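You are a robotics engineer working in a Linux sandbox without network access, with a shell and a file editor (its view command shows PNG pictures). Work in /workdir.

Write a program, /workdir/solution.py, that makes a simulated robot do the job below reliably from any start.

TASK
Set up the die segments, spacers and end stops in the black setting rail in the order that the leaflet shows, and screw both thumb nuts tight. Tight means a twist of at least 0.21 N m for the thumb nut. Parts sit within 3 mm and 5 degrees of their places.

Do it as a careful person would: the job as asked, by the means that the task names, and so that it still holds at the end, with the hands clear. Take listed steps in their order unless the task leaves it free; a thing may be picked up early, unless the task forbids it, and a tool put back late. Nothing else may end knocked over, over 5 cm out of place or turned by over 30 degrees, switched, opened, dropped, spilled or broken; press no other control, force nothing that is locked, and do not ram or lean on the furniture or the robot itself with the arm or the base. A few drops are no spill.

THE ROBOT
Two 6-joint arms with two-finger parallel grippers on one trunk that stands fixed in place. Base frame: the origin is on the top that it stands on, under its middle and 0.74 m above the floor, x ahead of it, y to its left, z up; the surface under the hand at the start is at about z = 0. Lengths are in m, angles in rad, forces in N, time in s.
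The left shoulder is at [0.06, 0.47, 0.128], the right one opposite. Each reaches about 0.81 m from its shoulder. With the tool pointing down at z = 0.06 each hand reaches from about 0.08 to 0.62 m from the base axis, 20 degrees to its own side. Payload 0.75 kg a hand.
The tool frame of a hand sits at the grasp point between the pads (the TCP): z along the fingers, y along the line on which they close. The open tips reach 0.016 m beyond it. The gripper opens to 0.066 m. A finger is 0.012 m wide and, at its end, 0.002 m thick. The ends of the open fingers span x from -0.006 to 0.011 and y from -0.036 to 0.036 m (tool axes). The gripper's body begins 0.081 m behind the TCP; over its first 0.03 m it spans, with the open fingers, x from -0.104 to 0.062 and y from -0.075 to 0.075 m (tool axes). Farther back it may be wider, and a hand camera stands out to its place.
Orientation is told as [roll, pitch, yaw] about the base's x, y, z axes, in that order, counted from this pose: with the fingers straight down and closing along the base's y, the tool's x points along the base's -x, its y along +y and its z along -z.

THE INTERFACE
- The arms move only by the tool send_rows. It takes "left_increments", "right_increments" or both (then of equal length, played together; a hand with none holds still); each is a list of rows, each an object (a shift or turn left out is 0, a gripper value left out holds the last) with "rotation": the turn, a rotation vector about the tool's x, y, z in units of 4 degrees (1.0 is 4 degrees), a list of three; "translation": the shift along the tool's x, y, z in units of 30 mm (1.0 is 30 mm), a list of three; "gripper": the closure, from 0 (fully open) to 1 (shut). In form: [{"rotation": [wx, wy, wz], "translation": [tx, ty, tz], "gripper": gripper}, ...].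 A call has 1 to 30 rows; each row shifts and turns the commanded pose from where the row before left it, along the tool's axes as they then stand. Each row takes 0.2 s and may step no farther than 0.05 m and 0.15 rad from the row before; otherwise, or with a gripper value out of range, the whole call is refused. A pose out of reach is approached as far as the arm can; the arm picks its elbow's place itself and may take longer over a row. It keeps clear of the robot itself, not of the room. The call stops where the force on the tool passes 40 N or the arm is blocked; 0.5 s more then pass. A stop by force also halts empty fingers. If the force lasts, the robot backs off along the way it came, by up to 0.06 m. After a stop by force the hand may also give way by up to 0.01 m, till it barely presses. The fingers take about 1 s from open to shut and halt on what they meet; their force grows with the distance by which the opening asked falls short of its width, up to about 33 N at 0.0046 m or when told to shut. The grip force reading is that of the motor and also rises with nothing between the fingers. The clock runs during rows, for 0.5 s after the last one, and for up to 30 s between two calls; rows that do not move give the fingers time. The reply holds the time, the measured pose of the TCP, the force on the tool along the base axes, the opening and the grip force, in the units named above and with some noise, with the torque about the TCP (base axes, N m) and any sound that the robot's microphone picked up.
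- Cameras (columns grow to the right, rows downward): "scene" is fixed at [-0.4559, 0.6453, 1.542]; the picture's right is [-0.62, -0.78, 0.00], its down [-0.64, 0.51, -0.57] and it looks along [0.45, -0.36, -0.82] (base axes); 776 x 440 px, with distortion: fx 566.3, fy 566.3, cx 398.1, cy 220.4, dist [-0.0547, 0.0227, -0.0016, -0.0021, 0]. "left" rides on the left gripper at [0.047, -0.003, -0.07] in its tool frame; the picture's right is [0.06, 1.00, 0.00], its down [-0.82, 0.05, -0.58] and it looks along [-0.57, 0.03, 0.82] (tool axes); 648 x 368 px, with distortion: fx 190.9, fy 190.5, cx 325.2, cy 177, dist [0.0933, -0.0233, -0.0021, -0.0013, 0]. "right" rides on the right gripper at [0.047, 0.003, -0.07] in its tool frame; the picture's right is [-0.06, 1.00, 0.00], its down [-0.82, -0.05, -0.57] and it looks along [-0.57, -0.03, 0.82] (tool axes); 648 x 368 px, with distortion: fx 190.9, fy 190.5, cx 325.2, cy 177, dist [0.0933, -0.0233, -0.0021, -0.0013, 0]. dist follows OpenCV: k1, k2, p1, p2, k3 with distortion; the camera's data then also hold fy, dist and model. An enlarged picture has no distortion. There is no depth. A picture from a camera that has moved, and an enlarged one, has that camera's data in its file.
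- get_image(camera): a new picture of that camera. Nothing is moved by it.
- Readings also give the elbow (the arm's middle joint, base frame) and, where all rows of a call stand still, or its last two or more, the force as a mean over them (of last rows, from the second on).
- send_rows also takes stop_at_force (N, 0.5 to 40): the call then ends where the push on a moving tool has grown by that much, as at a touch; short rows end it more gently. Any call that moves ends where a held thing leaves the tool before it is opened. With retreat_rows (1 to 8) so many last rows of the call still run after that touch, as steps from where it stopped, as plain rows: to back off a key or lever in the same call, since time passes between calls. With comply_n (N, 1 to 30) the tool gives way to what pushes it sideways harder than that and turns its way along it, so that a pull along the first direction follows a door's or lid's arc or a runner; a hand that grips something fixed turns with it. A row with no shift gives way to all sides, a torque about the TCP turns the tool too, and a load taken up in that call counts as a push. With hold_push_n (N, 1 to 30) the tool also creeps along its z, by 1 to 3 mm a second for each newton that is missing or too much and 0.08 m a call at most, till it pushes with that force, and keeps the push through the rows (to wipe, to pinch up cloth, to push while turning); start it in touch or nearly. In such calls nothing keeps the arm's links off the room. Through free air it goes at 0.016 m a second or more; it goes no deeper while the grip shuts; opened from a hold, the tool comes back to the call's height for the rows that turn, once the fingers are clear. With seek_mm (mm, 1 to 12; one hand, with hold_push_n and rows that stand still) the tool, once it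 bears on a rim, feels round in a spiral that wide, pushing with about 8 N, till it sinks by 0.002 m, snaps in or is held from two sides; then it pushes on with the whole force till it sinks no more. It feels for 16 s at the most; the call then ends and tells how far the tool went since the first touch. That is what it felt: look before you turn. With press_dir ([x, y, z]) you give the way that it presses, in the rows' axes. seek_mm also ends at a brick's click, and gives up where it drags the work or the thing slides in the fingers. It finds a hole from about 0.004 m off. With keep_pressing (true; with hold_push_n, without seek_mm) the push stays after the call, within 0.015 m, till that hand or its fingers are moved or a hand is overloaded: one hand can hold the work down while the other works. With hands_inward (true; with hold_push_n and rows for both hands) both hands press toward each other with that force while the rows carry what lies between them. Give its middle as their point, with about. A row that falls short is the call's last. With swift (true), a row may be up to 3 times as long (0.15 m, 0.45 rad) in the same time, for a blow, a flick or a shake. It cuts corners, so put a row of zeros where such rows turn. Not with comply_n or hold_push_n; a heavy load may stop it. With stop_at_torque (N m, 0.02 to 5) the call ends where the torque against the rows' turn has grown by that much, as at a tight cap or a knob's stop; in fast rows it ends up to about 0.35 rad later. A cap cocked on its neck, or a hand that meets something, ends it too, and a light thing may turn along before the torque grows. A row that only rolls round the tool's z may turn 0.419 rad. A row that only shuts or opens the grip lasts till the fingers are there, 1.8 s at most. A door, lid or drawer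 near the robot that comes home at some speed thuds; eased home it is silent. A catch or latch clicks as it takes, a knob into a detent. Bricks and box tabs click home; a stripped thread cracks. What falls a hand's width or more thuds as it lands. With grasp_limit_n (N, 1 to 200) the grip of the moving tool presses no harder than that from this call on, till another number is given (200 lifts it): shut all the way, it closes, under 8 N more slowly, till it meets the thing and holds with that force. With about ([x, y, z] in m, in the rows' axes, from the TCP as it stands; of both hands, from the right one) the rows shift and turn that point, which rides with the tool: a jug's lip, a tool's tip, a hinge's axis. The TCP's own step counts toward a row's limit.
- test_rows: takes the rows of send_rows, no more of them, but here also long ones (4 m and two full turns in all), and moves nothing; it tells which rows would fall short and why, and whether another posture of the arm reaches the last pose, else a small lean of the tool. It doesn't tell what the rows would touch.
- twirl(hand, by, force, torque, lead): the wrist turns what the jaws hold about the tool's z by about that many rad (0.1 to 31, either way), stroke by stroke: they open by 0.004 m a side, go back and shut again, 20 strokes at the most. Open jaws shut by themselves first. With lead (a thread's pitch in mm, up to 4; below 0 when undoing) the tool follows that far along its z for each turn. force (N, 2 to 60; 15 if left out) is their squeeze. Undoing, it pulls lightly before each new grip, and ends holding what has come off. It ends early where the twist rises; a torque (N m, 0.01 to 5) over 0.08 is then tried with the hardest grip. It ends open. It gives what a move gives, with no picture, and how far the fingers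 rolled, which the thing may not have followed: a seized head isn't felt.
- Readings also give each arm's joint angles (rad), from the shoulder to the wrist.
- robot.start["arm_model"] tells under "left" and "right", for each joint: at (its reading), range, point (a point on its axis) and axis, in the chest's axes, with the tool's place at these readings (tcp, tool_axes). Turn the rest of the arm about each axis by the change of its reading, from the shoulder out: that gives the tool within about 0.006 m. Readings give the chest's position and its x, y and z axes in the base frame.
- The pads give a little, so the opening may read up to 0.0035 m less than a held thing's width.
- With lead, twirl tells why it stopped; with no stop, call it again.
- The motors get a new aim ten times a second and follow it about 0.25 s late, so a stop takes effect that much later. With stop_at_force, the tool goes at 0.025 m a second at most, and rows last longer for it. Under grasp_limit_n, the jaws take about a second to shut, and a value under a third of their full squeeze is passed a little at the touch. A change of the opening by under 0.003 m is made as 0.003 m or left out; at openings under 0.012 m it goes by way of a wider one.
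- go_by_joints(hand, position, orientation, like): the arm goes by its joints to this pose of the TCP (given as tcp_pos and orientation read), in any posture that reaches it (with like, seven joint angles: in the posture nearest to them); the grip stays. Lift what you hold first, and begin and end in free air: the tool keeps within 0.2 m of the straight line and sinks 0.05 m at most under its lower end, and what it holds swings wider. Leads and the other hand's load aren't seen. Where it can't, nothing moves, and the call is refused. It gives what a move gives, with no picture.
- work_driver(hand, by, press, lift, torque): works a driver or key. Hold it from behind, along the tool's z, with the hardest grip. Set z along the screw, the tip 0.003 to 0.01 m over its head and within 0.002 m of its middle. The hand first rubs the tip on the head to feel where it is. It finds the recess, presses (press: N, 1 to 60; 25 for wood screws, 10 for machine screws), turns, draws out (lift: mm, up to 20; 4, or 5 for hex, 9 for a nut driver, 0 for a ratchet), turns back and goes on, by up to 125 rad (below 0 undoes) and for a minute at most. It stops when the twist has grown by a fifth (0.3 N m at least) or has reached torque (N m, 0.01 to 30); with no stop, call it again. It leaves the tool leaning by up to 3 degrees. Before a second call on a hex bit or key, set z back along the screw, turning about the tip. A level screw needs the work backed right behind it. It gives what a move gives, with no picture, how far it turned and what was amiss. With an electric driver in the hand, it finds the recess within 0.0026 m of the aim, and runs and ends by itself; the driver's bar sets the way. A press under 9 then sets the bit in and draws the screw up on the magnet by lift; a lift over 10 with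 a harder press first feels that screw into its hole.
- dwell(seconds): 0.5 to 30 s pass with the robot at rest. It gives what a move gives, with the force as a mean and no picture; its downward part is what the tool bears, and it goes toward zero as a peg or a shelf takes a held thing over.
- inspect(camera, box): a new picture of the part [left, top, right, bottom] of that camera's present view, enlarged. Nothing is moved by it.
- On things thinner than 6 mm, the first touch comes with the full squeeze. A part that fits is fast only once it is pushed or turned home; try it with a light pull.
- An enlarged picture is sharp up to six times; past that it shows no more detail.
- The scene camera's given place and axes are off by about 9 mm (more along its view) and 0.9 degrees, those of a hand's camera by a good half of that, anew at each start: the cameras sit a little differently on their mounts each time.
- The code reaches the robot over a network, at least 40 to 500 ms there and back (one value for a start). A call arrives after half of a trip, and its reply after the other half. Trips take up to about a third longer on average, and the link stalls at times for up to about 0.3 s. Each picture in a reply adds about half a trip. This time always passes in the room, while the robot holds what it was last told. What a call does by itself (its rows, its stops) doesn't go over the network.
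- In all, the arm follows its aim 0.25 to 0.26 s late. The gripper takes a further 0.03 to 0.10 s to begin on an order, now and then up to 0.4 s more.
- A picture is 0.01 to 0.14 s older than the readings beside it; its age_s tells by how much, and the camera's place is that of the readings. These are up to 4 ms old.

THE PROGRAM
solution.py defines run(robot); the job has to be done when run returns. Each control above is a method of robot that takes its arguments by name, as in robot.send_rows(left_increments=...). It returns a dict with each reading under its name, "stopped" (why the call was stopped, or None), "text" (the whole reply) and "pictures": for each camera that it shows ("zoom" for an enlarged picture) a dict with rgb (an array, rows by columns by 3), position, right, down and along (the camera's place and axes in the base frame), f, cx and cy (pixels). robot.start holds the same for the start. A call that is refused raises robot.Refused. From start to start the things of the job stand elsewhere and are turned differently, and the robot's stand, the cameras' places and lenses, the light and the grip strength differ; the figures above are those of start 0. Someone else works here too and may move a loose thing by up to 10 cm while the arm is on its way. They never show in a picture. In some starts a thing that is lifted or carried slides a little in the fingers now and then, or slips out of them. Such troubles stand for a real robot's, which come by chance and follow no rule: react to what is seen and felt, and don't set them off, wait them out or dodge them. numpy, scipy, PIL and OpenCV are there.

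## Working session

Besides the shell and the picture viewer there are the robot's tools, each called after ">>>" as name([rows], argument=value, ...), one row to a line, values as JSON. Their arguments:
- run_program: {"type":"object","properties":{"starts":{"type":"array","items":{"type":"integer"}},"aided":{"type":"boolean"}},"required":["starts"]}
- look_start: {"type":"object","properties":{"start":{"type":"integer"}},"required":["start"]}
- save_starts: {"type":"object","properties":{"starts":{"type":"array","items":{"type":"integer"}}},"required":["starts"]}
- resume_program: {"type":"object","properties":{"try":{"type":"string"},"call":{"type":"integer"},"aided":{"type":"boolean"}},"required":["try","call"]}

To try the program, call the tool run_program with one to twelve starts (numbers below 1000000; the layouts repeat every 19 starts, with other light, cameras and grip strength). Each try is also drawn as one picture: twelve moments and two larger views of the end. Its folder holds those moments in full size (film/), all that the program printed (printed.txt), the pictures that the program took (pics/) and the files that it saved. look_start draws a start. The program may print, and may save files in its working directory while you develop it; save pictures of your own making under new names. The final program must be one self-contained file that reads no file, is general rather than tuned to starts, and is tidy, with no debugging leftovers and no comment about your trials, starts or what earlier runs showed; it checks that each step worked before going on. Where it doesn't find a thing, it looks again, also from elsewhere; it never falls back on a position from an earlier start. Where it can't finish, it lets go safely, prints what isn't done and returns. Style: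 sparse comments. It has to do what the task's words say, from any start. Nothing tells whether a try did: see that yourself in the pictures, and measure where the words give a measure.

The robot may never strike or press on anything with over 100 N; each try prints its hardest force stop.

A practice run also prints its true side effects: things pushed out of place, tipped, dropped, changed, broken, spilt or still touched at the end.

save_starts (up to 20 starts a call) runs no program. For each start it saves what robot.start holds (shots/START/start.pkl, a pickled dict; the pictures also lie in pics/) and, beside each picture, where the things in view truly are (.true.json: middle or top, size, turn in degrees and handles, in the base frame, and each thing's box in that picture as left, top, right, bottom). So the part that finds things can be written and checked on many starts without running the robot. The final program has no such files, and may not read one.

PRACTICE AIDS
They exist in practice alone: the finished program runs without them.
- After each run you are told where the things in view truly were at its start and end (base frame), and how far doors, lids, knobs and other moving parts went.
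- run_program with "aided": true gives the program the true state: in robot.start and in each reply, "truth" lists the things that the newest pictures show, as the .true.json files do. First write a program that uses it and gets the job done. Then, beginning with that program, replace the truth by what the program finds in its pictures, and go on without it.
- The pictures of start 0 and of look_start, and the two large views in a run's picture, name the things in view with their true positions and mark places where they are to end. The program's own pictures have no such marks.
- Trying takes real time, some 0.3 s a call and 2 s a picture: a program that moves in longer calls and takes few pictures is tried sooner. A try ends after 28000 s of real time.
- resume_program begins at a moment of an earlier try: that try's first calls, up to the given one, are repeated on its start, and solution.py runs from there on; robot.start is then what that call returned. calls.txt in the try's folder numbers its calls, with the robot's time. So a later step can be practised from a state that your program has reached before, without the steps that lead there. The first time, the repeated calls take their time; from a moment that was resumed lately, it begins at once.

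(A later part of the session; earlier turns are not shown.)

```bash
cd /workdir && cat w/src/e_arm.py w/src/g_cal.py w/src/h_plan.py
```

```text
# ---------------------------------------------------------------- the arms

UPPER_ARM, FOREARM, HAND = np.array([59.55, 0, 300]), 300.0, 199.7
DOWN = np.diag([-1.0, 1, -1])
JOINT_LOW = np.array([-2.0, -1.5, 0.52, -1.5, 0.3, -2.85])
JOINT_HIGH = np.array([2.0, 1.18, 2.9, 1.5, 2.12, 2.85])
FULL_OPENING = 66.0
UPPER_LINK = Shape("upper arm").box((-30, 30), (-45, 45), (0, 300)).box((-30, 90), (-45, 45), (260, 335))
LOWER_LINK = Shape("forearm").box((-30, 30), (-40, 40), (0, 320))
PALM = Shape("palm").box((-40, 40), (-78, 78), (-125, -60)).box((-108, 35), (-35, 35), (-220, -100))


def chain(q):
    """Frames of the upper arm, forearm and flange, from the shoulder."""
    upper = pose(R=rot(q[0] * EZ) @ rot(q[1] * EY))
    lower = upper @ pose(UPPER_ARM, rot(q[2] * EY))
    wrist = lower @ pose(FOREARM * EZ, rot(q[3] * EZ) @ rot(q[4] * EY) @ rot(q[5] * EZ))
    return upper, lower, wrist @ pose(HAND * EZ)


def unchain(T):
    """Joint angles for flange poses; out of reach, the elbow comes out straight."""
    wrist = T[..., :3, 3] - HAND * T[..., :3, 2]
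    upper, span = norm(UPPER_ARM), norm(wrist)
    heading, lean = np.arctan2(wrist[..., 1], wrist[..., 0]), np.arccos(wrist[..., 2] / span)
    back, ahead = np.arccos(np.clip([(upper ** 2 + span ** 2 - FOREARM ** 2) / (2 * upper * span),
                                     (FOREARM ** 2 + span ** 2 - upper ** 2) / (2 * FOREARM * span)], -1, 1))
    shoulder = lean - back - np.arctan2(UPPER_ARM[0], UPPER_ARM[2])
    M = Rotation.from_euler("ZY", np.stack([heading, lean + ahead], -1)).inv().as_matrix() @ T[..., :3, :3]
    return np.stack([heading, shoulder, lean + ahead - shoulder, np.arctan2(M[..., 1, 2], M[..., 0, 2]),
                     np.arccos(np.clip(M[..., 2, 2], -1, 1)), np.arctan2(M[..., 2, 1], -M[..., 2, 0])], -1)


def arc(start, goal, pace=40.0, detour=(0, 0, 0)):
    """Joint angles on a way round the arm's base that does not wind up the wrist."""
    ends = []
    for q in (start, goal):
        T = pose(R=rot(-q[0] * EZ)) @ chain(q)[2]
        ends.append(np.r_[T[:3, 3], T[:3, 2], q[0], q[5]])

    def between(share):
        state = ends[0] + share * (ends[1] - ends[0])
        z = unit(state[3:6])
        x = unit(np.cross(EY, z))
        place = state[:3] + np.multiply(detour, 1 - (2 * share - 1) ** 4)
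        q = unchain(pose(R=rot(state[6] * EZ)) @ pose(place, np.c_[x, np.cross(z, x), z]))
        return np.r_[q[:5], state[7]]

    knots = [chain(between(share))[2] for share in np.linspace(0, 1, 21)]
    steps = np.array([apart(b, a) for a, b in zip(knots, knots[1:])])
    rows = np.r_[0, np.maximum(norm(steps[:, :3]) / pace, norm(steps[:, 3:]) / 0.125).cumsum() + 1e-6]
    speeds = np.r_[0.4, np.ones(int(rows[-1])), 0.5, 0.15]
    shares = np.interp(speeds.cumsum() / speeds.sum(), rows / rows[-1], np.linspace(0, 1, 21))
    return [between(share) for share in shares]


class Calibration:
    """Where an arm truly is: base pose, joint offsets, wrist sag, camera mount and fingers."""

    SLACK = np.r_[[40] * 3, 0.007, 0.007, 0.1, 0.01, 0.007, 0.007, 0.05, 0.05, 0.02,
                  [6] * 3, [0.01] * 3, 0.002, 0.002, [0.5] * 3]

    def __init__(self, base, mount):
        self.base0, self.mount0 = base, mount
        self.camera_in_tool = mount
        self.sightings = []
        self._adopt(np.zeros(len(self.SLACK)))

    def _adopt(self, x):
        self.x = x
        self.base = nudge(self.base0, x[:6], self.base0[:3, 3])
        self.mount = nudge(self.mount0, x[12:18], self.mount0[:3, 3])

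    def rebase(self, base):
        self.base0 = base
        self._adopt(self.x)

    def _bend(self, q):
        slope = q[1] + q[2]
        roll = np.sin(slope) * np.sin(q[3]) * np.sin(q[4])
        pitch = np.sin(slope) * np.cos(q[3]) * np.cos(q[4]) + np.cos(slope) * np.sin(q[4])
        return self.x[6:12] + (0, 0, 0, self.x[18] * roll, self.x[19] * pitch, 0)

    def _stretch(self, upper, lower):
        return pose(self.x[20] * upper[:3, 2] + self.x[21] * lower[:3, 2] + self.x[22] * upper[:3, 1])

    def flange(self, q):
        upper, lower, flange = chain(q + self._bend(q))
        return self.base @ self._stretch(upper, lower) @ flange

    def camera(self, q):
        return self.flange(q) @ self.mount

    def tool(self, q):
        return self.camera(q) @ inv(self.camera_in_tool)

    def joints(self, tool):
        flange = inv(self.base) @ tool @ self.camera_in_tool @ inv(self.mount)
        q = unchain(inv(self._stretch(*chain(unchain(flange))[:2])) @ flange)
        return q - self._bend(q - self.x[6:12])

    def add(self, view, fit):
        floor = np.diag([0.25 ** 2] * 3 + [0.001 ** 2] * 3)
        covariance = np.linalg.inv(fit.information + 1e-6 * np.eye(6)) + floor
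        self.sightings.append((view.q, inv(fit.T) @ view.T, np.linalg.cholesky(np.linalg.inv(covariance)).T))

    def solve(self):
        qs, seen, weights = map(np.array, zip(*self.sightings))

        def misses(scaled):
            self._adopt(scaled * self.SLACK)
            cameras = np.array([self.camera(q) for q in qs])
            turns = rotvec(cameras[:, :3, :3] @ seen[:, :3, :3].transpose(0, 2, 1))
            errors = (weights @ np.c_[cameras[:, :3, 3] - seen[:, :3, 3], turns][..., None])[..., 0]
            return np.r_[(errors / (1 + (errors ** 2).sum(1, keepdims=True) / 25) ** 0.25).ravel(), scaled]

        best = least_squares(misses, self.x / self.SLACK, method="lm", ftol=1e-4).x
        return norm(misses(best)[:-len(best)].reshape(-1, 6))


class Friction:
    """Learns by how much each joint's command has to lead it, either way."""

    def __init__(self):
        self.trim = np.zeros((6, 2))
        self.doubt = np.tile(np.diag([0.004 ** 2, 0.003 ** 2]), (6, 1, 1))

    def lead(self, q, way):
        load = max(5.1 * np.sin(q[1] + 0.2) + 3.5 * np.sin(q[1] + q[2]), 0)
        middle = np.array([0, 0.002 - 0.0018 * load, 0, 0, 0, 0]) + self.trim[:, 0]
        half = np.array([0.0025, 0.006 + 0.0018 * load, 0.01, 0.004, 0.004, 0.003]) + self.trim[:, 1]
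        return middle + way * np.maximum(half, 0.001)

    def forget(self, middle, half=0.0):
        self.doubt = self.doubt + np.diag([middle ** 2, half ** 2])

    def learn(self, way, shortfall):
        for j in np.flatnonzero(np.abs(way) > 0.9):
            row = np.array([1, way[j]])
            gain = self.doubt[j] @ row / (row @ self.doubt[j] @ row + 0.0025 ** 2)
            self.trim[j] += gain * np.clip(shortfall[j], -0.04, 0.04)
            self.doubt[j] -= np.outer(gain, row @ self.doubt[j])


class Arm:
    def __init__(self, robot, side):
        self.robot, self.side = robot, side
        self.sign = 1 if side == "left" else -1
        start = robot.start
        self.shoulder = pose(1000 * np.add(start["chest position"], start["arm_model"][side]["point"][1]))
        self.other = self.park = self.held = None
        self.friction = Friction()
        self.note(start)
        self.command = self.read
        view = View(start["pictures"][side])
        self.lens, self.table = start["pictures"][side], view.table_colour()
        self.cal = Calibration(self.shoulder, inv(self.read) @ view.read)

    def note(self, reply):
        side = self.side
        if side + "_tcp_pos" in reply:
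            self.read = pose(1000 * np.array(reply[side + "_tcp_pos"]), turn(*reply[side + "_orientation"]) @ DOWN)
            self.q = unchain(inv(self.shoulder) @ self.read)
            self.opening = 1000 * reply[side + "_gripper_width"]
            self.force = np.array(reply[side + "_wrist_force"])  #D
            self.twist = -self.read[:3, 2] @ reply[side + "_moment"]

    def call(self, control, **arguments):
        reply = getattr(self.robot, control)(**arguments)
        self.note(reply)
        self.other.note(reply)
        log_call(self, control, arguments, reply)  #D
        return reply

    @property
    def tool(self):
        return self.cal.tool(self.q)

    @property
    def base(self):
        return self.cal.base[:3, 3]

    def strain(self, tools):
        """How awkward the tool poses are for the arm; infinite where it would be at a limit."""
        cal = self.cal
        q = unchain(inv(cal.base) @ tools @ cal.camera_in_tool @ inv(cal.mount)) - cal.x[6:12]
        cost = 2.5 * np.maximum(1 - q[..., 2], 0) + 2 * np.maximum(0.6 - q[..., 4], 0) + 0.4 * np.abs(q[..., 3])
        return np.where(((q > JOINT_LOW) & (q < JOINT_HIGH)).all(-1), cost + 0.02 * q[..., 5] ** 2, np.inf)

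    def eased(self, tool):
        """The tool pose, leaning outward as far as the arm needs to reach it."""
        axis = unit(np.cross(tool[:3, 3] - self.base, EZ))
        while self.cal.joints(tool)[2] < 0.65:
            tool = nudge(tool, np.r_[np.cross(axis, EZ), 0.02 * axis * (tool[2, 2] < -0.5)], tool[:3, 3])
        return tool

    def bodies(self):
        upper, lower, _ = chain(self.q)
        return [Body(UPPER_LINK, self.cal.base @ upper), Body(LOWER_LINK, self.cal.base @ lower),
                Body(PALM, self.tool), Body(make_fingers(round(self.opening)), self.tool, 3)]

    def send(self, rows, **options):
        """Plays rows; tells whether the torque stopped them. After a stop they count from the measured pose."""
        for i in range(0, len(rows), 30):
            reply = self.call("send_rows", **{self.side + "_increments": rows[i:i + 30]}, **options)
            stopped = reply["stopped"] or ("out of reach" if "out of reach" in reply["text"] else None)
            if stopped:
                self.command = self.read
                self.friction.trim[:, 0] = 0
                self.friction.forget(0.006)
                if "stop_at_torque" in options and "torque" in stopped:
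                    return True
                raise Failed(f"the {self.side} arm: {stopped}")
        return False

    def play(self, commands, rest=0, opening=None, **options):
        """Sends the arm through these joint angles."""
        rows = []
        for q in commands:
            goal = self.shoulder @ chain(q)[2]
            step = apart(goal, self.command)
            count = int(max(norm(step[:3]) / 48, norm(step[3:]) / 0.145)) + 1
            for _ in range(count):
                shift, spin = step.reshape(2, 3) / count @ self.command[:3, :3]
                rows.append({"translation": (shift / 30).tolist(), "rotation": (spin / (4 * DEG)).tolist()})
                self.command = nudge(self.command, step / count, self.command[:3, 3])
            self.command = goal
        if opening is not None:
            rows = rows or [{}]
            rows[0]["gripper"] = float(np.clip(1 - opening / FULL_OPENING, 0, 1))
        self.send(rows + [{"translation": [0, 0, 0]}] * rest, **options)

    def open(self, opening=FULL_OPENING):
        self.play([], opening=opening)

    def shut(self, force=200):
        self.play([], 1, opening=0, grasp_limit_n=force)

    def roll(self, angle, pace=0.4, **options):
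        count = int(abs(angle) / pace) + 1
        self.command = self.command @ pose(R=turn(z=angle))
        return self.send([{"rotation": [0, 0, float(angle / count / (4 * DEG))]}] * count, **options)

    def follow(self, path, rest=0, free=True, **options):
        """Moves along joint goals, leading each joint by its friction."""
        commands, last = [], self.q
        for q in path:
            way = np.clip((q - last) / 0.0015, -1, 1)
            commands.append(q + self.friction.lead(q, way))
            last = q
        travelled = min(np.abs(last - self.q).max(), 1)
        self.friction.forget(0.0007 + 0.003 * travelled, 0.0005 + 0.002 * travelled)
        self.play(commands, rest, **options)
        if free:
            self.friction.learn(way, last - self.q)

    def swing(self, goal, detour=(0, 0, 0)):
        if self.held:
            self.follow(arc(self.q, goal, 28, detour), 1)
        else:
            self.follow(arc(self.q, goal, 40, detour), 1, opening=FULL_OPENING)

    def glide(self, *tools, pace=12.0, free=True):
        """Moves the tool in straight lines."""
        path = []
        for start, end in zip((self.tool, *tools), tools):
            step = apart(end, start)
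            count = int(max(norm(step[:3]) / pace, norm(step[3:]) / 0.08)) + 1
            path += [self.cal.joints(nudge(start, step * (i + 1) / count, start[:3, 3])) for i in range(count)]
        self.follow(path, int(len(path) > 1), free)

    def settle(self, tool, point, across, height, tries=8, free=True):
        """Corrects until a point that rides with the tool is where the pose puts it; gives the miss."""
        for attempt in range(tries + 1):
            now = self.tool
            miss = at(tool, point) - at(now, point)
            log('    settle', miss, rotvec(tool @ inv(now)) / DEG, (self.cal.joints(tool) - self.q) * 1000, self.force)  #D
            near = norm(miss[:2]) < across * (1 + 0.1 * attempt) and abs(miss[2]) < height
            if attempt == tries or near and norm(rotvec(tool @ inv(now))) < 1.2 * DEG:
                return miss
            self.glide(tool, free=free)

    def photo(self, target=None, radius=50.0):
        """A picture of the hand's camera, enlarged round the target if there is one."""
        if target is None:
            view = View(self.call("get_image", camera=self.side)["pictures"][self.side])
            colour = view.table_colour()
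            self.table = self.table if colour is None else colour
        else:
            lens = self.lens
            local = at(inv(self.cal.camera(self.q)), target + radius * sphere(30))
            flat = np.clip(local[:, :2] / np.maximum(local[:, 2:], 10), (-1.5, -1), (1.5, 1))
            flat *= 1 + np.polyval([lens["dist"][1], lens["dist"][0], 0], (flat ** 2).sum(1))[:, None]
            uv, size = flat * lens["f"] + (lens["cx"], lens["cy"]), np.array(lens["rgb"].shape[1::-1])
            low = np.clip(uv.min(0), 0, size - 40)
            box = [int(v) for v in (*low, *np.clip(uv.max(0), low + 40, size))]
            view = View(self.call("inspect", camera=self.side, box=box)["pictures"]["zoom"])
        view.q = unchain(inv(self.shoulder) @ view.read @ inv(self.cal.mount0))
        view.table = self.table
        self.register(view)
        log_view(self, view)  #D
        return view

    def register(self, view):
        view.T = self.cal.camera(view.q)
        view.screens = [Body(make_fingers(round(self.opening)), self.cal.tool(view.q), 1.0),
                        Body(UPPER_LINK, self.cal.base @ chain(view.q)[0]), *self.other.bodies()]

    def find_fingers(self, views):
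        """Measures where the camera sits relative to the open fingers."""
        fingers = make_fingers(FULL_OPENING)
        for view in views:
            view.T, view.screens = self.cal.mount0, []
        shifts = np.array([pose(p) for p in lattice(*[spread(-16, 16, 1.6)] * 2, spread(-15, 15, 3))])
        guesses = best_poses(Body(fingers, pose(4 * EX)), shifts, views, 3.0, 3)
        fit = max((Fit(fingers, T, views, (), [10] * 3 + [0.01] * 3, (3, 1.5, 0.7, 0.4)) for T in guesses),
                  key=lambda fit: fit.support)
        self.cal.camera_in_tool = inv(fit.T) @ self.cal.mount0
        return fit.support


# ---------------------------------------------------------------- calibration

# Hand poses of the left arm, in the robot's axes: x from the rail, y, z, and roll, pitch, yaw in degrees.
SURVEY = [(-60, 70, 190, -10, -25, -10), (-10, 110, 180, -15, 10, -100), (-150, 90, 180, 0, 15, -70),
          (-130, 230, 150, 10, -20, 15), (20, 230, 190, 0, -15, 40), (-110, 330, 200, -15, 10, 50),
          (-20, 300, 140, 10, 20, -110), (50, 380, 200, 15, 10, -150), (40, 520, 180, -10, -15, -95),
          (-80, 500, 220, 0, 0, -25)]
PARK = (-40, 590, 230, 0, 0, -10)


def station(arm, rail_x, x, y, z, roll, pitch, yaw):
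    """Joint angles for a pose given for the left arm in the robot's axes, mirrored for the right."""
    s = arm.sign
    T = pose((max(rail_x + x, 170), s * y, z), turn(s * roll * DEG, pitch * DEG, s * yaw * DEG) @ DOWN)
    while (q := unchain(inv(arm.shoulder) @ T))[2] < 0.6:
        T = pose(10 * unit(arm.shoulder[:3, 3] - T[:3, 3]) * (1, 1, 0)) @ T
    return q


def finger_photo(arm):
    return arm.photo(at(arm.tool, (0, 0, 12)), 30)


def find_rail(arm):
    """Puts the arm's base roughly into the rail's frame; gives the views that it took of the fingers."""
    finger_views = []
    for x, y in ((280, 190), (220, 240), (340, 240), (260, 320)):
        arm.swing(station(arm, 0, x, y, 285, 0, 0, 0))
        finger_views.append(finger_photo(arm))
        arm.find_fingers(finger_views)
        view = arm.photo()
        view.screens = view.screens[:1]
        if view.table is None:
            continue
        fit = max((fit_fixture(view, T, 0.04) for T in fixture_guesses(view)), key=lambda fit: fit.support)
        if fit.support > 0.4 and fit.count > 300:
            heading = np.arctan2(fit.T[1, 0], fit.T[0, 0])
            level = turn(z=heading)
            rail = pose((view.eye - level @ at(inv(fit.T), view.eye)) * (1, 1, 0), level)
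            arm.cal.rebase(inv(rail) @ arm.shoulder)
            arm.register(view)
            view.screens = view.screens[:1]
            arm.cal.add(view, fit_fixture(view, inv(rail) @ fit.T, 0.012))
            arm.cal.solve()
            return view, finger_views
    raise Failed("the setting rail was not found")


def calibrate(arm):
    """Looks over the arm's half of the table, refining its calibration; gives the views."""
    view, finger_views = find_rail(arm)
    views = [view]
    for number, place in enumerate(SURVEY):
        arm.swing(station(arm, (arm.shoulder @ inv(arm.cal.base))[0, 3], *place))
        views.append(arm.photo())
        views[-1].screens = views[-1].screens[:2]
        fit = fit_fixture(views[-1], np.eye(4), 0.06 if len(arm.cal.sightings) < 4 else 0.024)
        if fit.support > 0.35 and fit.count > 150:
            arm.cal.add(views[-1], fit)
            arm.cal.solve()
        if number in (2, 5):
            finger_views.append(finger_photo(arm))
    if arm.find_fingers(finger_views) < 0.4 or (arm.cal.solve() < 8).sum() < 6:
        raise Failed(f"the {arm.side} arm could not be calibrated")
    arm.park = station(arm, (arm.shoulder @ inv(arm.cal.base))[0, 3], *PARK)
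    arm.swing(arm.park)
    return views




# ---------------------------------------------------------------- grips and regrips

PAD_DEPTH, NUT_OFFSET, CARRY_HEIGHT, FAR, REGRIP_COST = 8.0, 2.0, 112.0, 30.0, 2.5


@lru_cache(maxsize=None)
def hand_cloud(opening):
    """Points round the hand, with more margin the farther they lie from the fingertips."""
    levels = ((16, -5, 5, 0, 2), (8, -8, 7, 1, 5), (0, -11, 8, 2, 8), (-12, -16, 11, 3, 14),
              (-25, -20, 13, 4, 21), (-40, -27, 20, 6, 34), (-58, -33, 23, 8, 36))
    points = [lattice(spread(x0, x1, 14), s * (opening / 2 + spread(y0, y1, 14)), [z])
              for z, x0, x1, y0, y1 in levels for s in (1, -1)]
    points += [lattice(spread(-42, 42, 28), spread(-80, 80, 27), [-76]), lattice([-42, 42], [-80, 80], [-125]),
               lattice([40, 68], [-25, 0, 25], [-58, -100]), lattice([-110, -75], [-40, 0, 40], [-100, -160]),
               circle(48, -185, 8), circle(48, -245, 8)]
    return np.concatenate(points)


def placed(poses, points):
    return points @ poses[..., :3, :3].swapaxes(-1, -2) + poses[..., None, :3, 3]


def clearances(points, bodies, far=FAR):
    """Each point's distance from the bodies, if less than far."""
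    flat = points.reshape(-1, 3)
    gaps, low, high = np.full(len(flat), far), flat.min(0), flat.max(0)
    for body in bodies:
        box = at(body.T, lattice(*body.shape.bounds.T))
        if (box.min(0) - far < high).all() and (box.max(0) + far > low).all():
            near = ((flat > box.min(0) - far) & (flat < box.max(0) + far)).all(1)
            gaps[near] = np.minimum(gaps[near], body.distance(flat[near]))
    return gaps.reshape(points.shape[:-1])


def way_out(tools):
    """The direction between the fingers that is nearest to straight up."""
    return unit(EZ - tools[..., :3, 1] * tools[..., 2:3, 1])


def backed_off(tools, distance):
    moved = tools.copy()
    moved[..., :3, 3] += np.asarray(distance)[..., None] * way_out(tools)
    return moved


def grip_width(shape, grip):
    if shape is NUT:
        return 29.5
    if abs(grip[0, 1]) > 0.7:
        return np.ptp(shape.bounds[:, 0])
    return {"yellow": 16.0, "blue": 20.0, "green": 24.0}.get(shape.band, 26.0)


@lru_cache(maxsize=None)
def grips_for(shape):
    """Tool poses in a part's frame."""
    height, rise, aside = {NUT: (12, 2, 0), SPACER: (27, 4, 5), STOP: (30, 10, 4)}.get(shape, (31, 15, 4))
    grips = []
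    for yaw, tilt in lattice(np.arange(0, 360, 30 if shape is NUT else 90), np.arange(0, 360, 10)) * DEG:
        pad = pose((aside * np.sin(tilt), 0, height + rise * np.cos(tilt)), turn(y=tilt) @ DOWN)
        grips.append(pose(R=turn(z=yaw)) @ pad @ pose((NUT_OFFSET * (shape is NUT), 0, -PAD_DEPTH)))
    return np.array(grips)


def grip_costs(arm, shape, places, grips, obstacles, lift=32.0):
    """The cost of each grip on a part at each place."""
    tools = places[:, None] @ grips
    lean = np.arccos(np.clip(-tools[..., 2, 2], -1, 1))
    cost = np.where((lean < 62 * DEG) & (np.abs(tools[..., 2, 1]) < 0.8), 0.6 * lean + lean ** 2, np.inf)
    for distance in (0, lift):
        alive = np.isfinite(cost)
        if alive.any():
            cost[alive] += arm.strain(backed_off(tools[alive], distance)) / 2
    widths = np.array([grip_width(shape, grip) for grip in grips])
    for width in set(widths):
        alive = np.isfinite(cost) & (widths == width)
        if alive.any():
            points = placed(tools[alive], hand_cloud(width + 8))
            points = np.concatenate([points, points[:, :24] + 16 * way_out(tools[alive])[:, None]], 1)
            gap = np.minimum(clearances(points, obstacles), points[..., 2]).min(1)
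            cost[alive] += np.where(gap > 0.5, 4 / np.clip(gap, 0.5, 12), np.inf)
    return cost


def free_spots(arms, obstacles):
    """Some roomy spots on the table, most of them where both arms reach."""
    between = (arms[0].base + arms[1].base) / 2 * (1, 1, 0)
    spots = lattice(np.arange(-420, 421, 12.0), np.arange(between[1] + 50, 130, 12.0), [0])
    room = clearances(spots + 5 * EZ, obstacles, 75.0)
    chosen = []
    for anchor in ((0, 120), (0, 170), (60, 130), (-60, 130), (170, 150), (-170, 150), (280, 150), (-280, 150)):
        worth = np.where(room > 38, room - 0.25 * norm(spots - between - (*anchor, 0)), -np.inf)
        if np.isfinite(worth.max()):
            chosen.append(spots[worth.argmax()])
            room[norm(spots - chosen[-1]) < 40] = 0
    return chosen


def resting_places(shape, spot):
    places = []
    for rest, yaw in itertools.product(rests(shape), np.arange(0, 360, 20) * DEG):
        if rest[2, 2] > -0.9 and not (shape is NUT and rest[2, 2] > 0.9 and yaw):
            T = pose(spot, turn(z=yaw) @ rest) @ pose(-shape.middle)
            places.append(pose(-at(T, np.concatenate(shape.corners))[:, 2].min() * EZ) @ T)
    return np.array(places)


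class Route:
    """Plans how a part gets home: with one grip, or by way of spots on the table."""

    def __init__(self, arms, shape, home, obstacles):
        self.arms, self.shape, self.obstacles = arms, shape, obstacles
        self.grips = grips_for(shape)
        self.homes = np.array([home @ pose(R=turn(z=yaw * DEG)) for yaw in range(0, 360, 30 if shape is NUT else 180)])

    def costs(self, arm, places, grips):
        return grip_costs(arm, self.shape, places, grips, self.obstacles)

    def home_costs(self, arm, grips):
        lean = np.arccos(np.clip(-grips[:, 2, 2], -1, 1))
        fitting = lean < 9 * DEG if self.shape is NUT else np.abs(grips[:, 1, 1]) > 0.9
        cost = grip_costs(arm, self.shape, self.homes, grips, self.obstacles, 90 if self.shape is STOP else 32)
        return np.where(fitting, cost + 2 * lean ** 2, np.inf)

    @cached_property
    def stages(self):
        """Places on the table, spot by spot, and the cost of getting home from each."""
        spots = [resting_places(self.shape, spot) for spot in free_spots(self.arms, self.obstacles)]
        if not spots:
            raise Failed("there is no room on the table")
        costs = np.hstack([np.vstack([self.costs(arm, places, self.grips) for places in spots]) for arm in self.arms])
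        onward = np.concatenate([self.home_costs(arm, self.grips).min(0) for arm in self.arms])
        for _ in range(3):
            remaining = REGRIP_COST + (costs + onward).min(1)
            onward = np.minimum(onward, (costs + remaining[:, None]).min(0))
        return spots, remaining, onward.reshape(2, -1)

    def pickings(self, T):
        """Arms and grips for the part at T, the best first."""
        here = np.array([self.costs(arm, T[None], self.grips)[0] for arm in self.arms])
        total = here + [self.home_costs(arm, self.grips).min(0) for arm in self.arms]
        if total.min() > REGRIP_COST + 3:
            total = here + self.stages[2]
        for side, index in zip(*np.unravel_index(np.argsort(total, None), total.shape)):
            if np.isfinite(total[side, index]):
                log('  picking', self.arms[side].side, 'cost', here[side, index], total[side, index], 'grip z', self.grips[index][:3, 2], 'y', self.grips[index][:3, 1])  #D
                yield self.arms[side], self.grips[index]

    def destination(self, arm):
        """Where the part in the arm's hand is best taken, and whether that is home."""
        grip = inv(arm.held.T)[None]
        direct = self.home_costs(arm, grip)[:, 0]
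        if direct.min() > REGRIP_COST + 2:
            spots, remaining, _ = self.stages
            staged = np.concatenate([self.costs(arm, places, grip)[:, 0] for places in spots]) + np.minimum(remaining, 99)
            log('  destination', direct.min(), staged.min())  #D
            if staged.min() < direct.min():
                return np.concatenate(spots)[staged.argmin()], False
        if not np.isfinite(direct.min()):
            raise Failed(f"the {self.shape.name} cannot be put anywhere")
        return self.homes[direct.argmin()], True
```

```bash
cd /workdir && cat w/dev.py w/mk.sh w/lg.py; python3 w/lg.py 011_start1 | grep -v identify | head -60 | cut -c1-220
```

```text
# ================================================================ development only
import pickle, time, traceback, os
np.set_printoptions(suppress=True,linewidth=200,precision=1,legacy='1.25')
DEV=dict(n=0,t=0.,f=None,t0=time.time(),on=False)
def log(*a):
    s=f"{DEV['n']:4} {DEV['t']:5.0f} "+' '.join(f'{x:.2f}' if isinstance(x,float) else ' '.join(str(x).split()).replace('[ ','[').replace(' ]',']') if not isinstance(x,str) else x for x in a)
    if DEV['on']:
        with open('log.txt','a') as f: f.write(s+'\n')
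    else: print(s)
class _P(pickle.Pickler):
    def persistent_id(s,o):
        if isinstance(o,Shape):
            if o.name=='fingers': return ('f',float(np.round(2*(o.corners[0][0,1]+.15),3)))
            return ('s',_shapes().index(o))
        if o is DEV.get('robot',s): return ('r',)
        if isinstance(o,type) and globals().get(o.__name__) is o and o.__module__==Shape.__module__: return ('c',o.__name__)
class _U(pickle.Unpickler):
    def persistent_load(s,p):
        return {'f':lambda:make_fingers(p[1]),'s':lambda:_shapes()[p[1]],'r':lambda:DEV.get('robot'),'c':lambda:globals()[p[1]]}[p[0]]()
def _shapes(): return PARTS+[RAIL.shape,RACKS[0].shape,RACKS[1].shape,LEAFLET,POST,PEDESTAL,STRANGER,UPPER_LINK,LOWER_LINK,PALM,FIXTURE]
def dump(o,f):
    with open(f,'wb') as h: _P(h).dump(o)
def undump(f): return _U(open(f,'rb')).load()
def log_call(arm,control,args,r):
    DEV['n']+=1; DEV['t']=r.get('time',DEV['t'])
    if r.get('stopped') or 'out of reach' in r['text']: log('  STOP',control,r['stopped'],r['text'][:200].replace('\n',' | '))
    for l in r['text'].split('\n'):
        if 'sound' in l.lower() or 'heard' in l.lower(): log('  SOUND',l)
    if r.get('truth'): DEV['truth']=r['truth']
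    with open('calls.log','a') as f: f.write(f"{DEV['n']} {DEV['t']} {arm.side} {control} {np.round(arm.tool[:3,3],2).tolist()} q {np.round(arm.q,4).tolist()} c {np.round(unchain(inv(arm.shoulder)@arm.command),4).tolist()} w {arm.opening:.1f} {r.get(arm.side+'_gripper_force')} F {arm.force.tolist()}\n")
def log_view(arm,v):
    v.n=DEV['n']; DEV['W']=arm.cal.base@inv(arm.shoulder); d=dict(v.__dict__); d['rgb']=cv2.imencode('.jpg',v.rgb,[cv2.IMWRITE_JPEG_QUALITY,99,cv2.IMWRITE_JPEG_SAMPLING_FACTOR,cv2.IMWRITE_JPEG_SAMPLING_FACTOR_444])[1]
    d['valid']=None if v.valid is None else np.packbits(v.valid); d['tool']=arm.cal.tool(v.q); d['held']=arm.held; d['side']=arm.side
    dump(d,f'v{v.n:04}.pk')
def load_view(f):
    v=View.__new__(View); v.__dict__=undump(f); v.rgb=cv2.imdecode(v.rgb,1)
    if v.valid is not None: v.valid=np.unpackbits(v.valid).reshape(v.rgb.shape[:2]).astype(bool)
    return v
def overlay(v,bodies,others=(),gamma=.65):
    im=(255*(v.rgb[...,::-1]/255.)**gamma).astype(np.uint8).copy()
    for b,col in zip(bodies,((0,255,255),(255,0,255),(255,255,0))):
        for u in edge_points(v,b,others,5)[1]: cv2.circle(im,(int(round(u[0])),int(round(u[1]))),int(v.valid is None and b is bodies[0]),col,-1)
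    return im[::-1,::-1]
def log_fit(kind,fit,guess,views,others,tool=np.eye(4)):
    R=tool[:3,:3]
    log('   ',kind,fit.shape.name[:9],'n',fit.count,'sup',float(fit.support),'moved',(fit.middle-guess.middle)@R,rotvec(fit.T@inv(guess.T))@R/DEG,'at',fit.middle)
    if DEV['on']:
        cv2.imwrite(f'o{views[0].n:04}_{kind}.jpg',overlay(views[0],[fit],others))
        dump(dict(fit=Body(fit.shape,fit.T),guess=Body(guess.shape,guess.T),others=[Body(b.shape,b.T) for b in others],views=[v.n for v in views]),f'f{views[0].n:04}_{kind}.pk')
def log_identify(m,views,best,leaning):
    if best is None: return log('    identify none',m,leaning)
    riv=max([g.merit for g in best.fits if g.shape is not best.shape or norm(g.middle-best.middle)>3],default=0); del best.fits
    log('    identify',best.shape.name[:9],best.middle,'up',best.T[:3,2],'sup',float(best.support),'paint',float(best.paint),'merit',int(best.merit),'rival',float(riv/best.merit),leaning)
def log_rail(job,arm):
    v=arm.photo(); o=job.parts+[Body(arm.held.shape,arm.tool@arm.held.T,1)]; p=(arm.tool@arm.held.T)[:3,3]
    f=Fit(RAIL.shape,np.eye(4),[v],o,[2]*3+[.01]*3,(3,1.5,.8),p)
    log('    rail n',f.count,'sup',float(f.support),at(f.T,p)-p,rotvec(f.T)/DEG); cv2.imwrite(f'o{v.n:04}_rail.jpg',overlay(v,[f],o))
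def checkpoint(job):
    dump(job,f"c{DEV['n']:04}.pk"); log('CHECKPOINT real',int(time.time()-DEV['t0']),'cpu',int(time.process_time()))
def run(robot):
    DEV.update(robot=robot,on=True); cv2.setNumThreads(1)
    try:
        if RESUME:
            job=undump(RESUME); DEV['n']=int(RESUME[-7:-3])
            for a in job.arms: a.note(robot.start)
        else:
            job=Job(robot); job.prepare()
        job.work()
    except Exception:
        log(traceback.format_exc())
    print('\n'*3000)
#!/bin/bash
# usage: mk.sh [steps] [resume checkpoint]
cd /workdir; cat w/src/*.py w/dev.py > solution.py
echo "STEPS=${1:-60}" >> solution.py
if [ -n "$2" ]; then echo "RESUME='/workdir/$2'" >> solution.py; else echo "RESUME=None" >> solution.py; fi
[ -f w/extra.py ] && cat w/extra.py >> solution.py
python3 -c "import solution"
import sys,re
# compact log: runs of settle lines are shown as their count and last miss
L=open(sys.argv[1] if '/' in sys.argv[1] else f'/workdir/runs/{sys.argv[1]}/log.txt').read().split('\n')
a,b=(int(sys.argv[2]),int(sys.argv[3])) if len(sys.argv)>3 else (0,1e9)
run=[];n=0
for l in L:
    m=re.match(r' *(\d+) +\d+ ',l); n=int(m[1]) if m else n
    if not a<=n<=b: continue
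    if ' settle ' in l: run.append(re.search(r'\[.*?\]',l)[0]); continue
    if run: print(f'{"":14}settle',' '.join(run)); run=[]
    if 'identify' in l and n<60 or 'CHECKP' in l or l.startswith('    ~') or not l: continue
    print(re.sub(r'  +','  ',l)[:200])
  53  92  stock 18 missing [] strangers [(array([-152.5, 155.1, 53.6]), 58.00240808419707), (array([285.2, 10.3, 28.9]), 67.47927369259595), (array([80.7, 144.1, 52.4]), 39.06727499066213), (array([-7
  53  92 FILL end stop [-159.8 0. 20.] from [-442. -42.4 47.2] up [0. -0. 1.]
  53  92  picking left cost 0.45 0.80 grip z [0. 0. -1.] y [-0. -1. 0.]
  57  122  refit end stop n 200 sup 0.94 moved [-0. -0. -0.2] [-0.1 -0.1 0.1] at [-442. -42.4 47.1]
              settle [0.2 0.6 -5.4] [-0.3 -0.1 -0.4] [-0.8 -1.1 0.5] [-0.7 0.2 0.9]
  62  128  gripped 25.80 26.00
  64  130  held end stop n 222 sup 0.95 moved [-0.7 0.1 -1.4] [-0.9 -0.4 -0.] at [-442.6 -43.1 141.6]
  64  130  to [-159.8 0. 20.] [0. 0. 1.] True
  67  138  held end stop n 222 sup 0.93 moved [-0.2 0. 5.1] [0.5 0.3 0.1] at [-162.8 4.7 126.1]
  68  138  rail n 340 sup 0.63 [-0.1 -0. 0.1] [-0.1 -0. 0.1]
              settle [2.4 -4.4 -4.9] [0.9 -2. 0.2] [-0.3 -0.3 1.2] [0.6 -0.5 -0.6] [0.2 -0.7 -1.8] [0.6 -0. 1.3] [-0.1 -0. 0.9] [-0.1 -0. -7.6] [-0.4 -0.2 0.3] [-0.4 -0.2 -66.7] [-0.8 0.8 -1.1]
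  80  152  refit end stop n 190 sup 0.94 moved [-0.8 -0.5 0.2] [0. -0.2 0.1] at [-160.6 -0.5 47.2]
  80  152  PLACED end stop [-0.7 -0.5 0.2]
  80  152 FILL thumb nut [-159.8 0. 74.] from [-0.6 -56.9 9.] up [0. 0. 1.]
  80  152  picking left cost 0.71 1.40 grip z [0. 0. -1.] y [0. 1. 0.]
  85  159  refit thumb nut n 232 sup 0.88 moved [-0. -0.4 0.3] [0. -0.2 -0.] at [-0.6 -57.3 9.3]
              settle [1.5 1. -0.3] [0.4 1.1 -0.] [-2.1 0.4 -1.3] [-0.7 0.1 0.1]
  90  166  gripped 29.00 29.50
  92  168  held thumb nut n 204 sup 0.96 moved [-0.7 -0. -1.2] [-0.1 -1. -0.] at [-0.2 -57.2 119.7]
  92  168  to [-159.8 0. 74.] [0. 0. 1.] True
  95  172  held thumb nut n 220 sup 0.98 moved [0.1 -0. -0.] [-0. 0.2 0.1] at [-160.4 -1.4 117.5]
  96  172  rail n 409 sup 0.68 [0.1 0.3 0.3] [-0.2 0.1 0.]
              settle [-0.5 1.9 -14.5] [-0.6 1.4 -0.2] [-0.1 -0.9 0.4] [-0.4 0.4 0.4] [-0.4 0.4 -8.1] [-0.4 0.9 0.] [-0.4 0.9 -5.] [-0.8 0.5 -1.2]
 105  183  refit thumb nut n 221 sup 0.98 moved [-0.3 -0.1 -0.2] [-0.1 0.2 -0.7] at [-160.1 -0.1 90.8]
 105  183  PLACED thumb nut [-0.4 -0.2 -0.2]
 105  183 FILL thumb nut [-159.8 0. 74.] from [-160.1 -0.1 90.8] up [0. 0. 1.]
              settle [-1.5 -0.4 -29.3] [-1.1 0.3 -1.1]
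 109  193  nut thumb nut n 206 sup 0.89 moved [1. 0.2 0.] [0. 0.1 -0.] at [-159.2 0.1 90.8]
 111  199  stroke 7.78 False 2.69 0.08 28.10
              settle [-0.2 0.5 2.6] [0.1 -0.1 -0.8]
 115  205  nut thumb nut n 202 sup 0.90 moved [0.9 0.1 -1.2] [-0.3 0.1 -0.] at [-158.9 0.1 89.6]
 117  210  stroke 6.55 False 2.68 0.04 29.20
              settle [0.5 0.6 -3.1] [-1.5 -0.1 -1.2] [-0.8 0.2 0.9]
 122  217  nut thumb nut n 205 sup 0.89 moved [0.7 0.3 -1.] [0. 0.1 -0.] at [-159.1 0.3 88.6]
 124  223  stroke 5.59 False 2.68 0.04 29.40
              settle [0.8 1.1 2.4] [0. 1.3 -0.9]
 128  229  nut thumb nut n 205 sup 0.88 moved [0.8 0. -1.2] [-0.1 0.1 -0.] at [-159. 0. 87.4]
 130  234  stroke 4.37 False 2.68 0.03 29.40
              settle [0.6 0.8 -3.1] [-0. 0.1 -0.9]
 134  240  nut thumb nut n 205 sup 0.89 moved [0.9 0.1 -0.8] [-0.1 0.1 -0.] at [-158.9 0.1 86.6]
 136  246  stroke 3.57 False 2.69 0.04 27.40
              settle [-1.6 -1.8 -0.2] [-0.5 -0.8 -0.1]
 140  252  nut thumb nut n 199 sup 0.90 moved [0.8 -0. -1.2] [0.1 0.1 0.] at [-159. -0. 85.4]
 142  258  stroke 2.37 False 2.69 0.11 27.60
              settle [-0.1 0.7 -2.9] [-1.4 -0.9 -0.7] [-0.5 -0.2 0.1]
 147  265  nut thumb nut n 204 sup 0.92 moved [0.9 -0. -1.1] [-0. 0.1 -0.] at [-158.9 -0. 84.3]
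 149  274  stroke 1.31 False 2.69 0.10 27.60
              settle [0.8 1.3 -1.8] [0.8 0.6 0.3]
 153  280  nut thumb nut n 204 sup 0.88 moved [0.8 0.3 -1.] [-0. 0.2 -0.] at [-159. 0.3 83.3]
 155  284  STOP send_rows stopped in row 3 (left hand): the torque grew by the amount asked; the commanded pose is now the measured one time: 283.6 | left_tcp_pos: [0.3128, 0.1352, 0.0953] | left_orie
 155  284  stroke 0.30 True -2.37 -0.08 28.80
 157  286  twist -2.37 0.41 0.04 28.10 [-2.1 1.2 -3.2]
 158  287  twist -2.32 0.32 0.03 28.10 [-2.3 0.5 -2.]
 159  288  twist -2.29 0.52 0.05 28.10 [-2.8 0.7 -3.6]
 160  288  nut thumb nut n 160 sup 0.96 moved [0.8 0.2 0.1] [-0.1 0.2 -0.] at [-159. 0.2 83.4]
 164  293  refit thumb nut n 236 sup 0.93 moved [0.7 0. 0.2] [-0.4 0. 0.5] at [-159.1 0. 83.5]
 164  293 FILL yellow 40 mm die segment [-121.4 0. 13.] from [-428.2 -99.1 30.9] up [-0. -0. 1.]
 164  293  picking left cost 0.36 0.76 grip z [0. 0. -1.] y [0. 1. 0.]
 168  298  refit yellow 40 n 366 sup 0.94 moved [0.3 -0.2 0.1] [0.1 0.2 -0.3] at [-427.9 -99.3 30.9]
              settle [-1.2 0.1 -4.7] [-1.2 0. 0.3] [-0.8 0.9 0.6] [0.5 1.5 0.6] [0.7 -0. 0.5]
```

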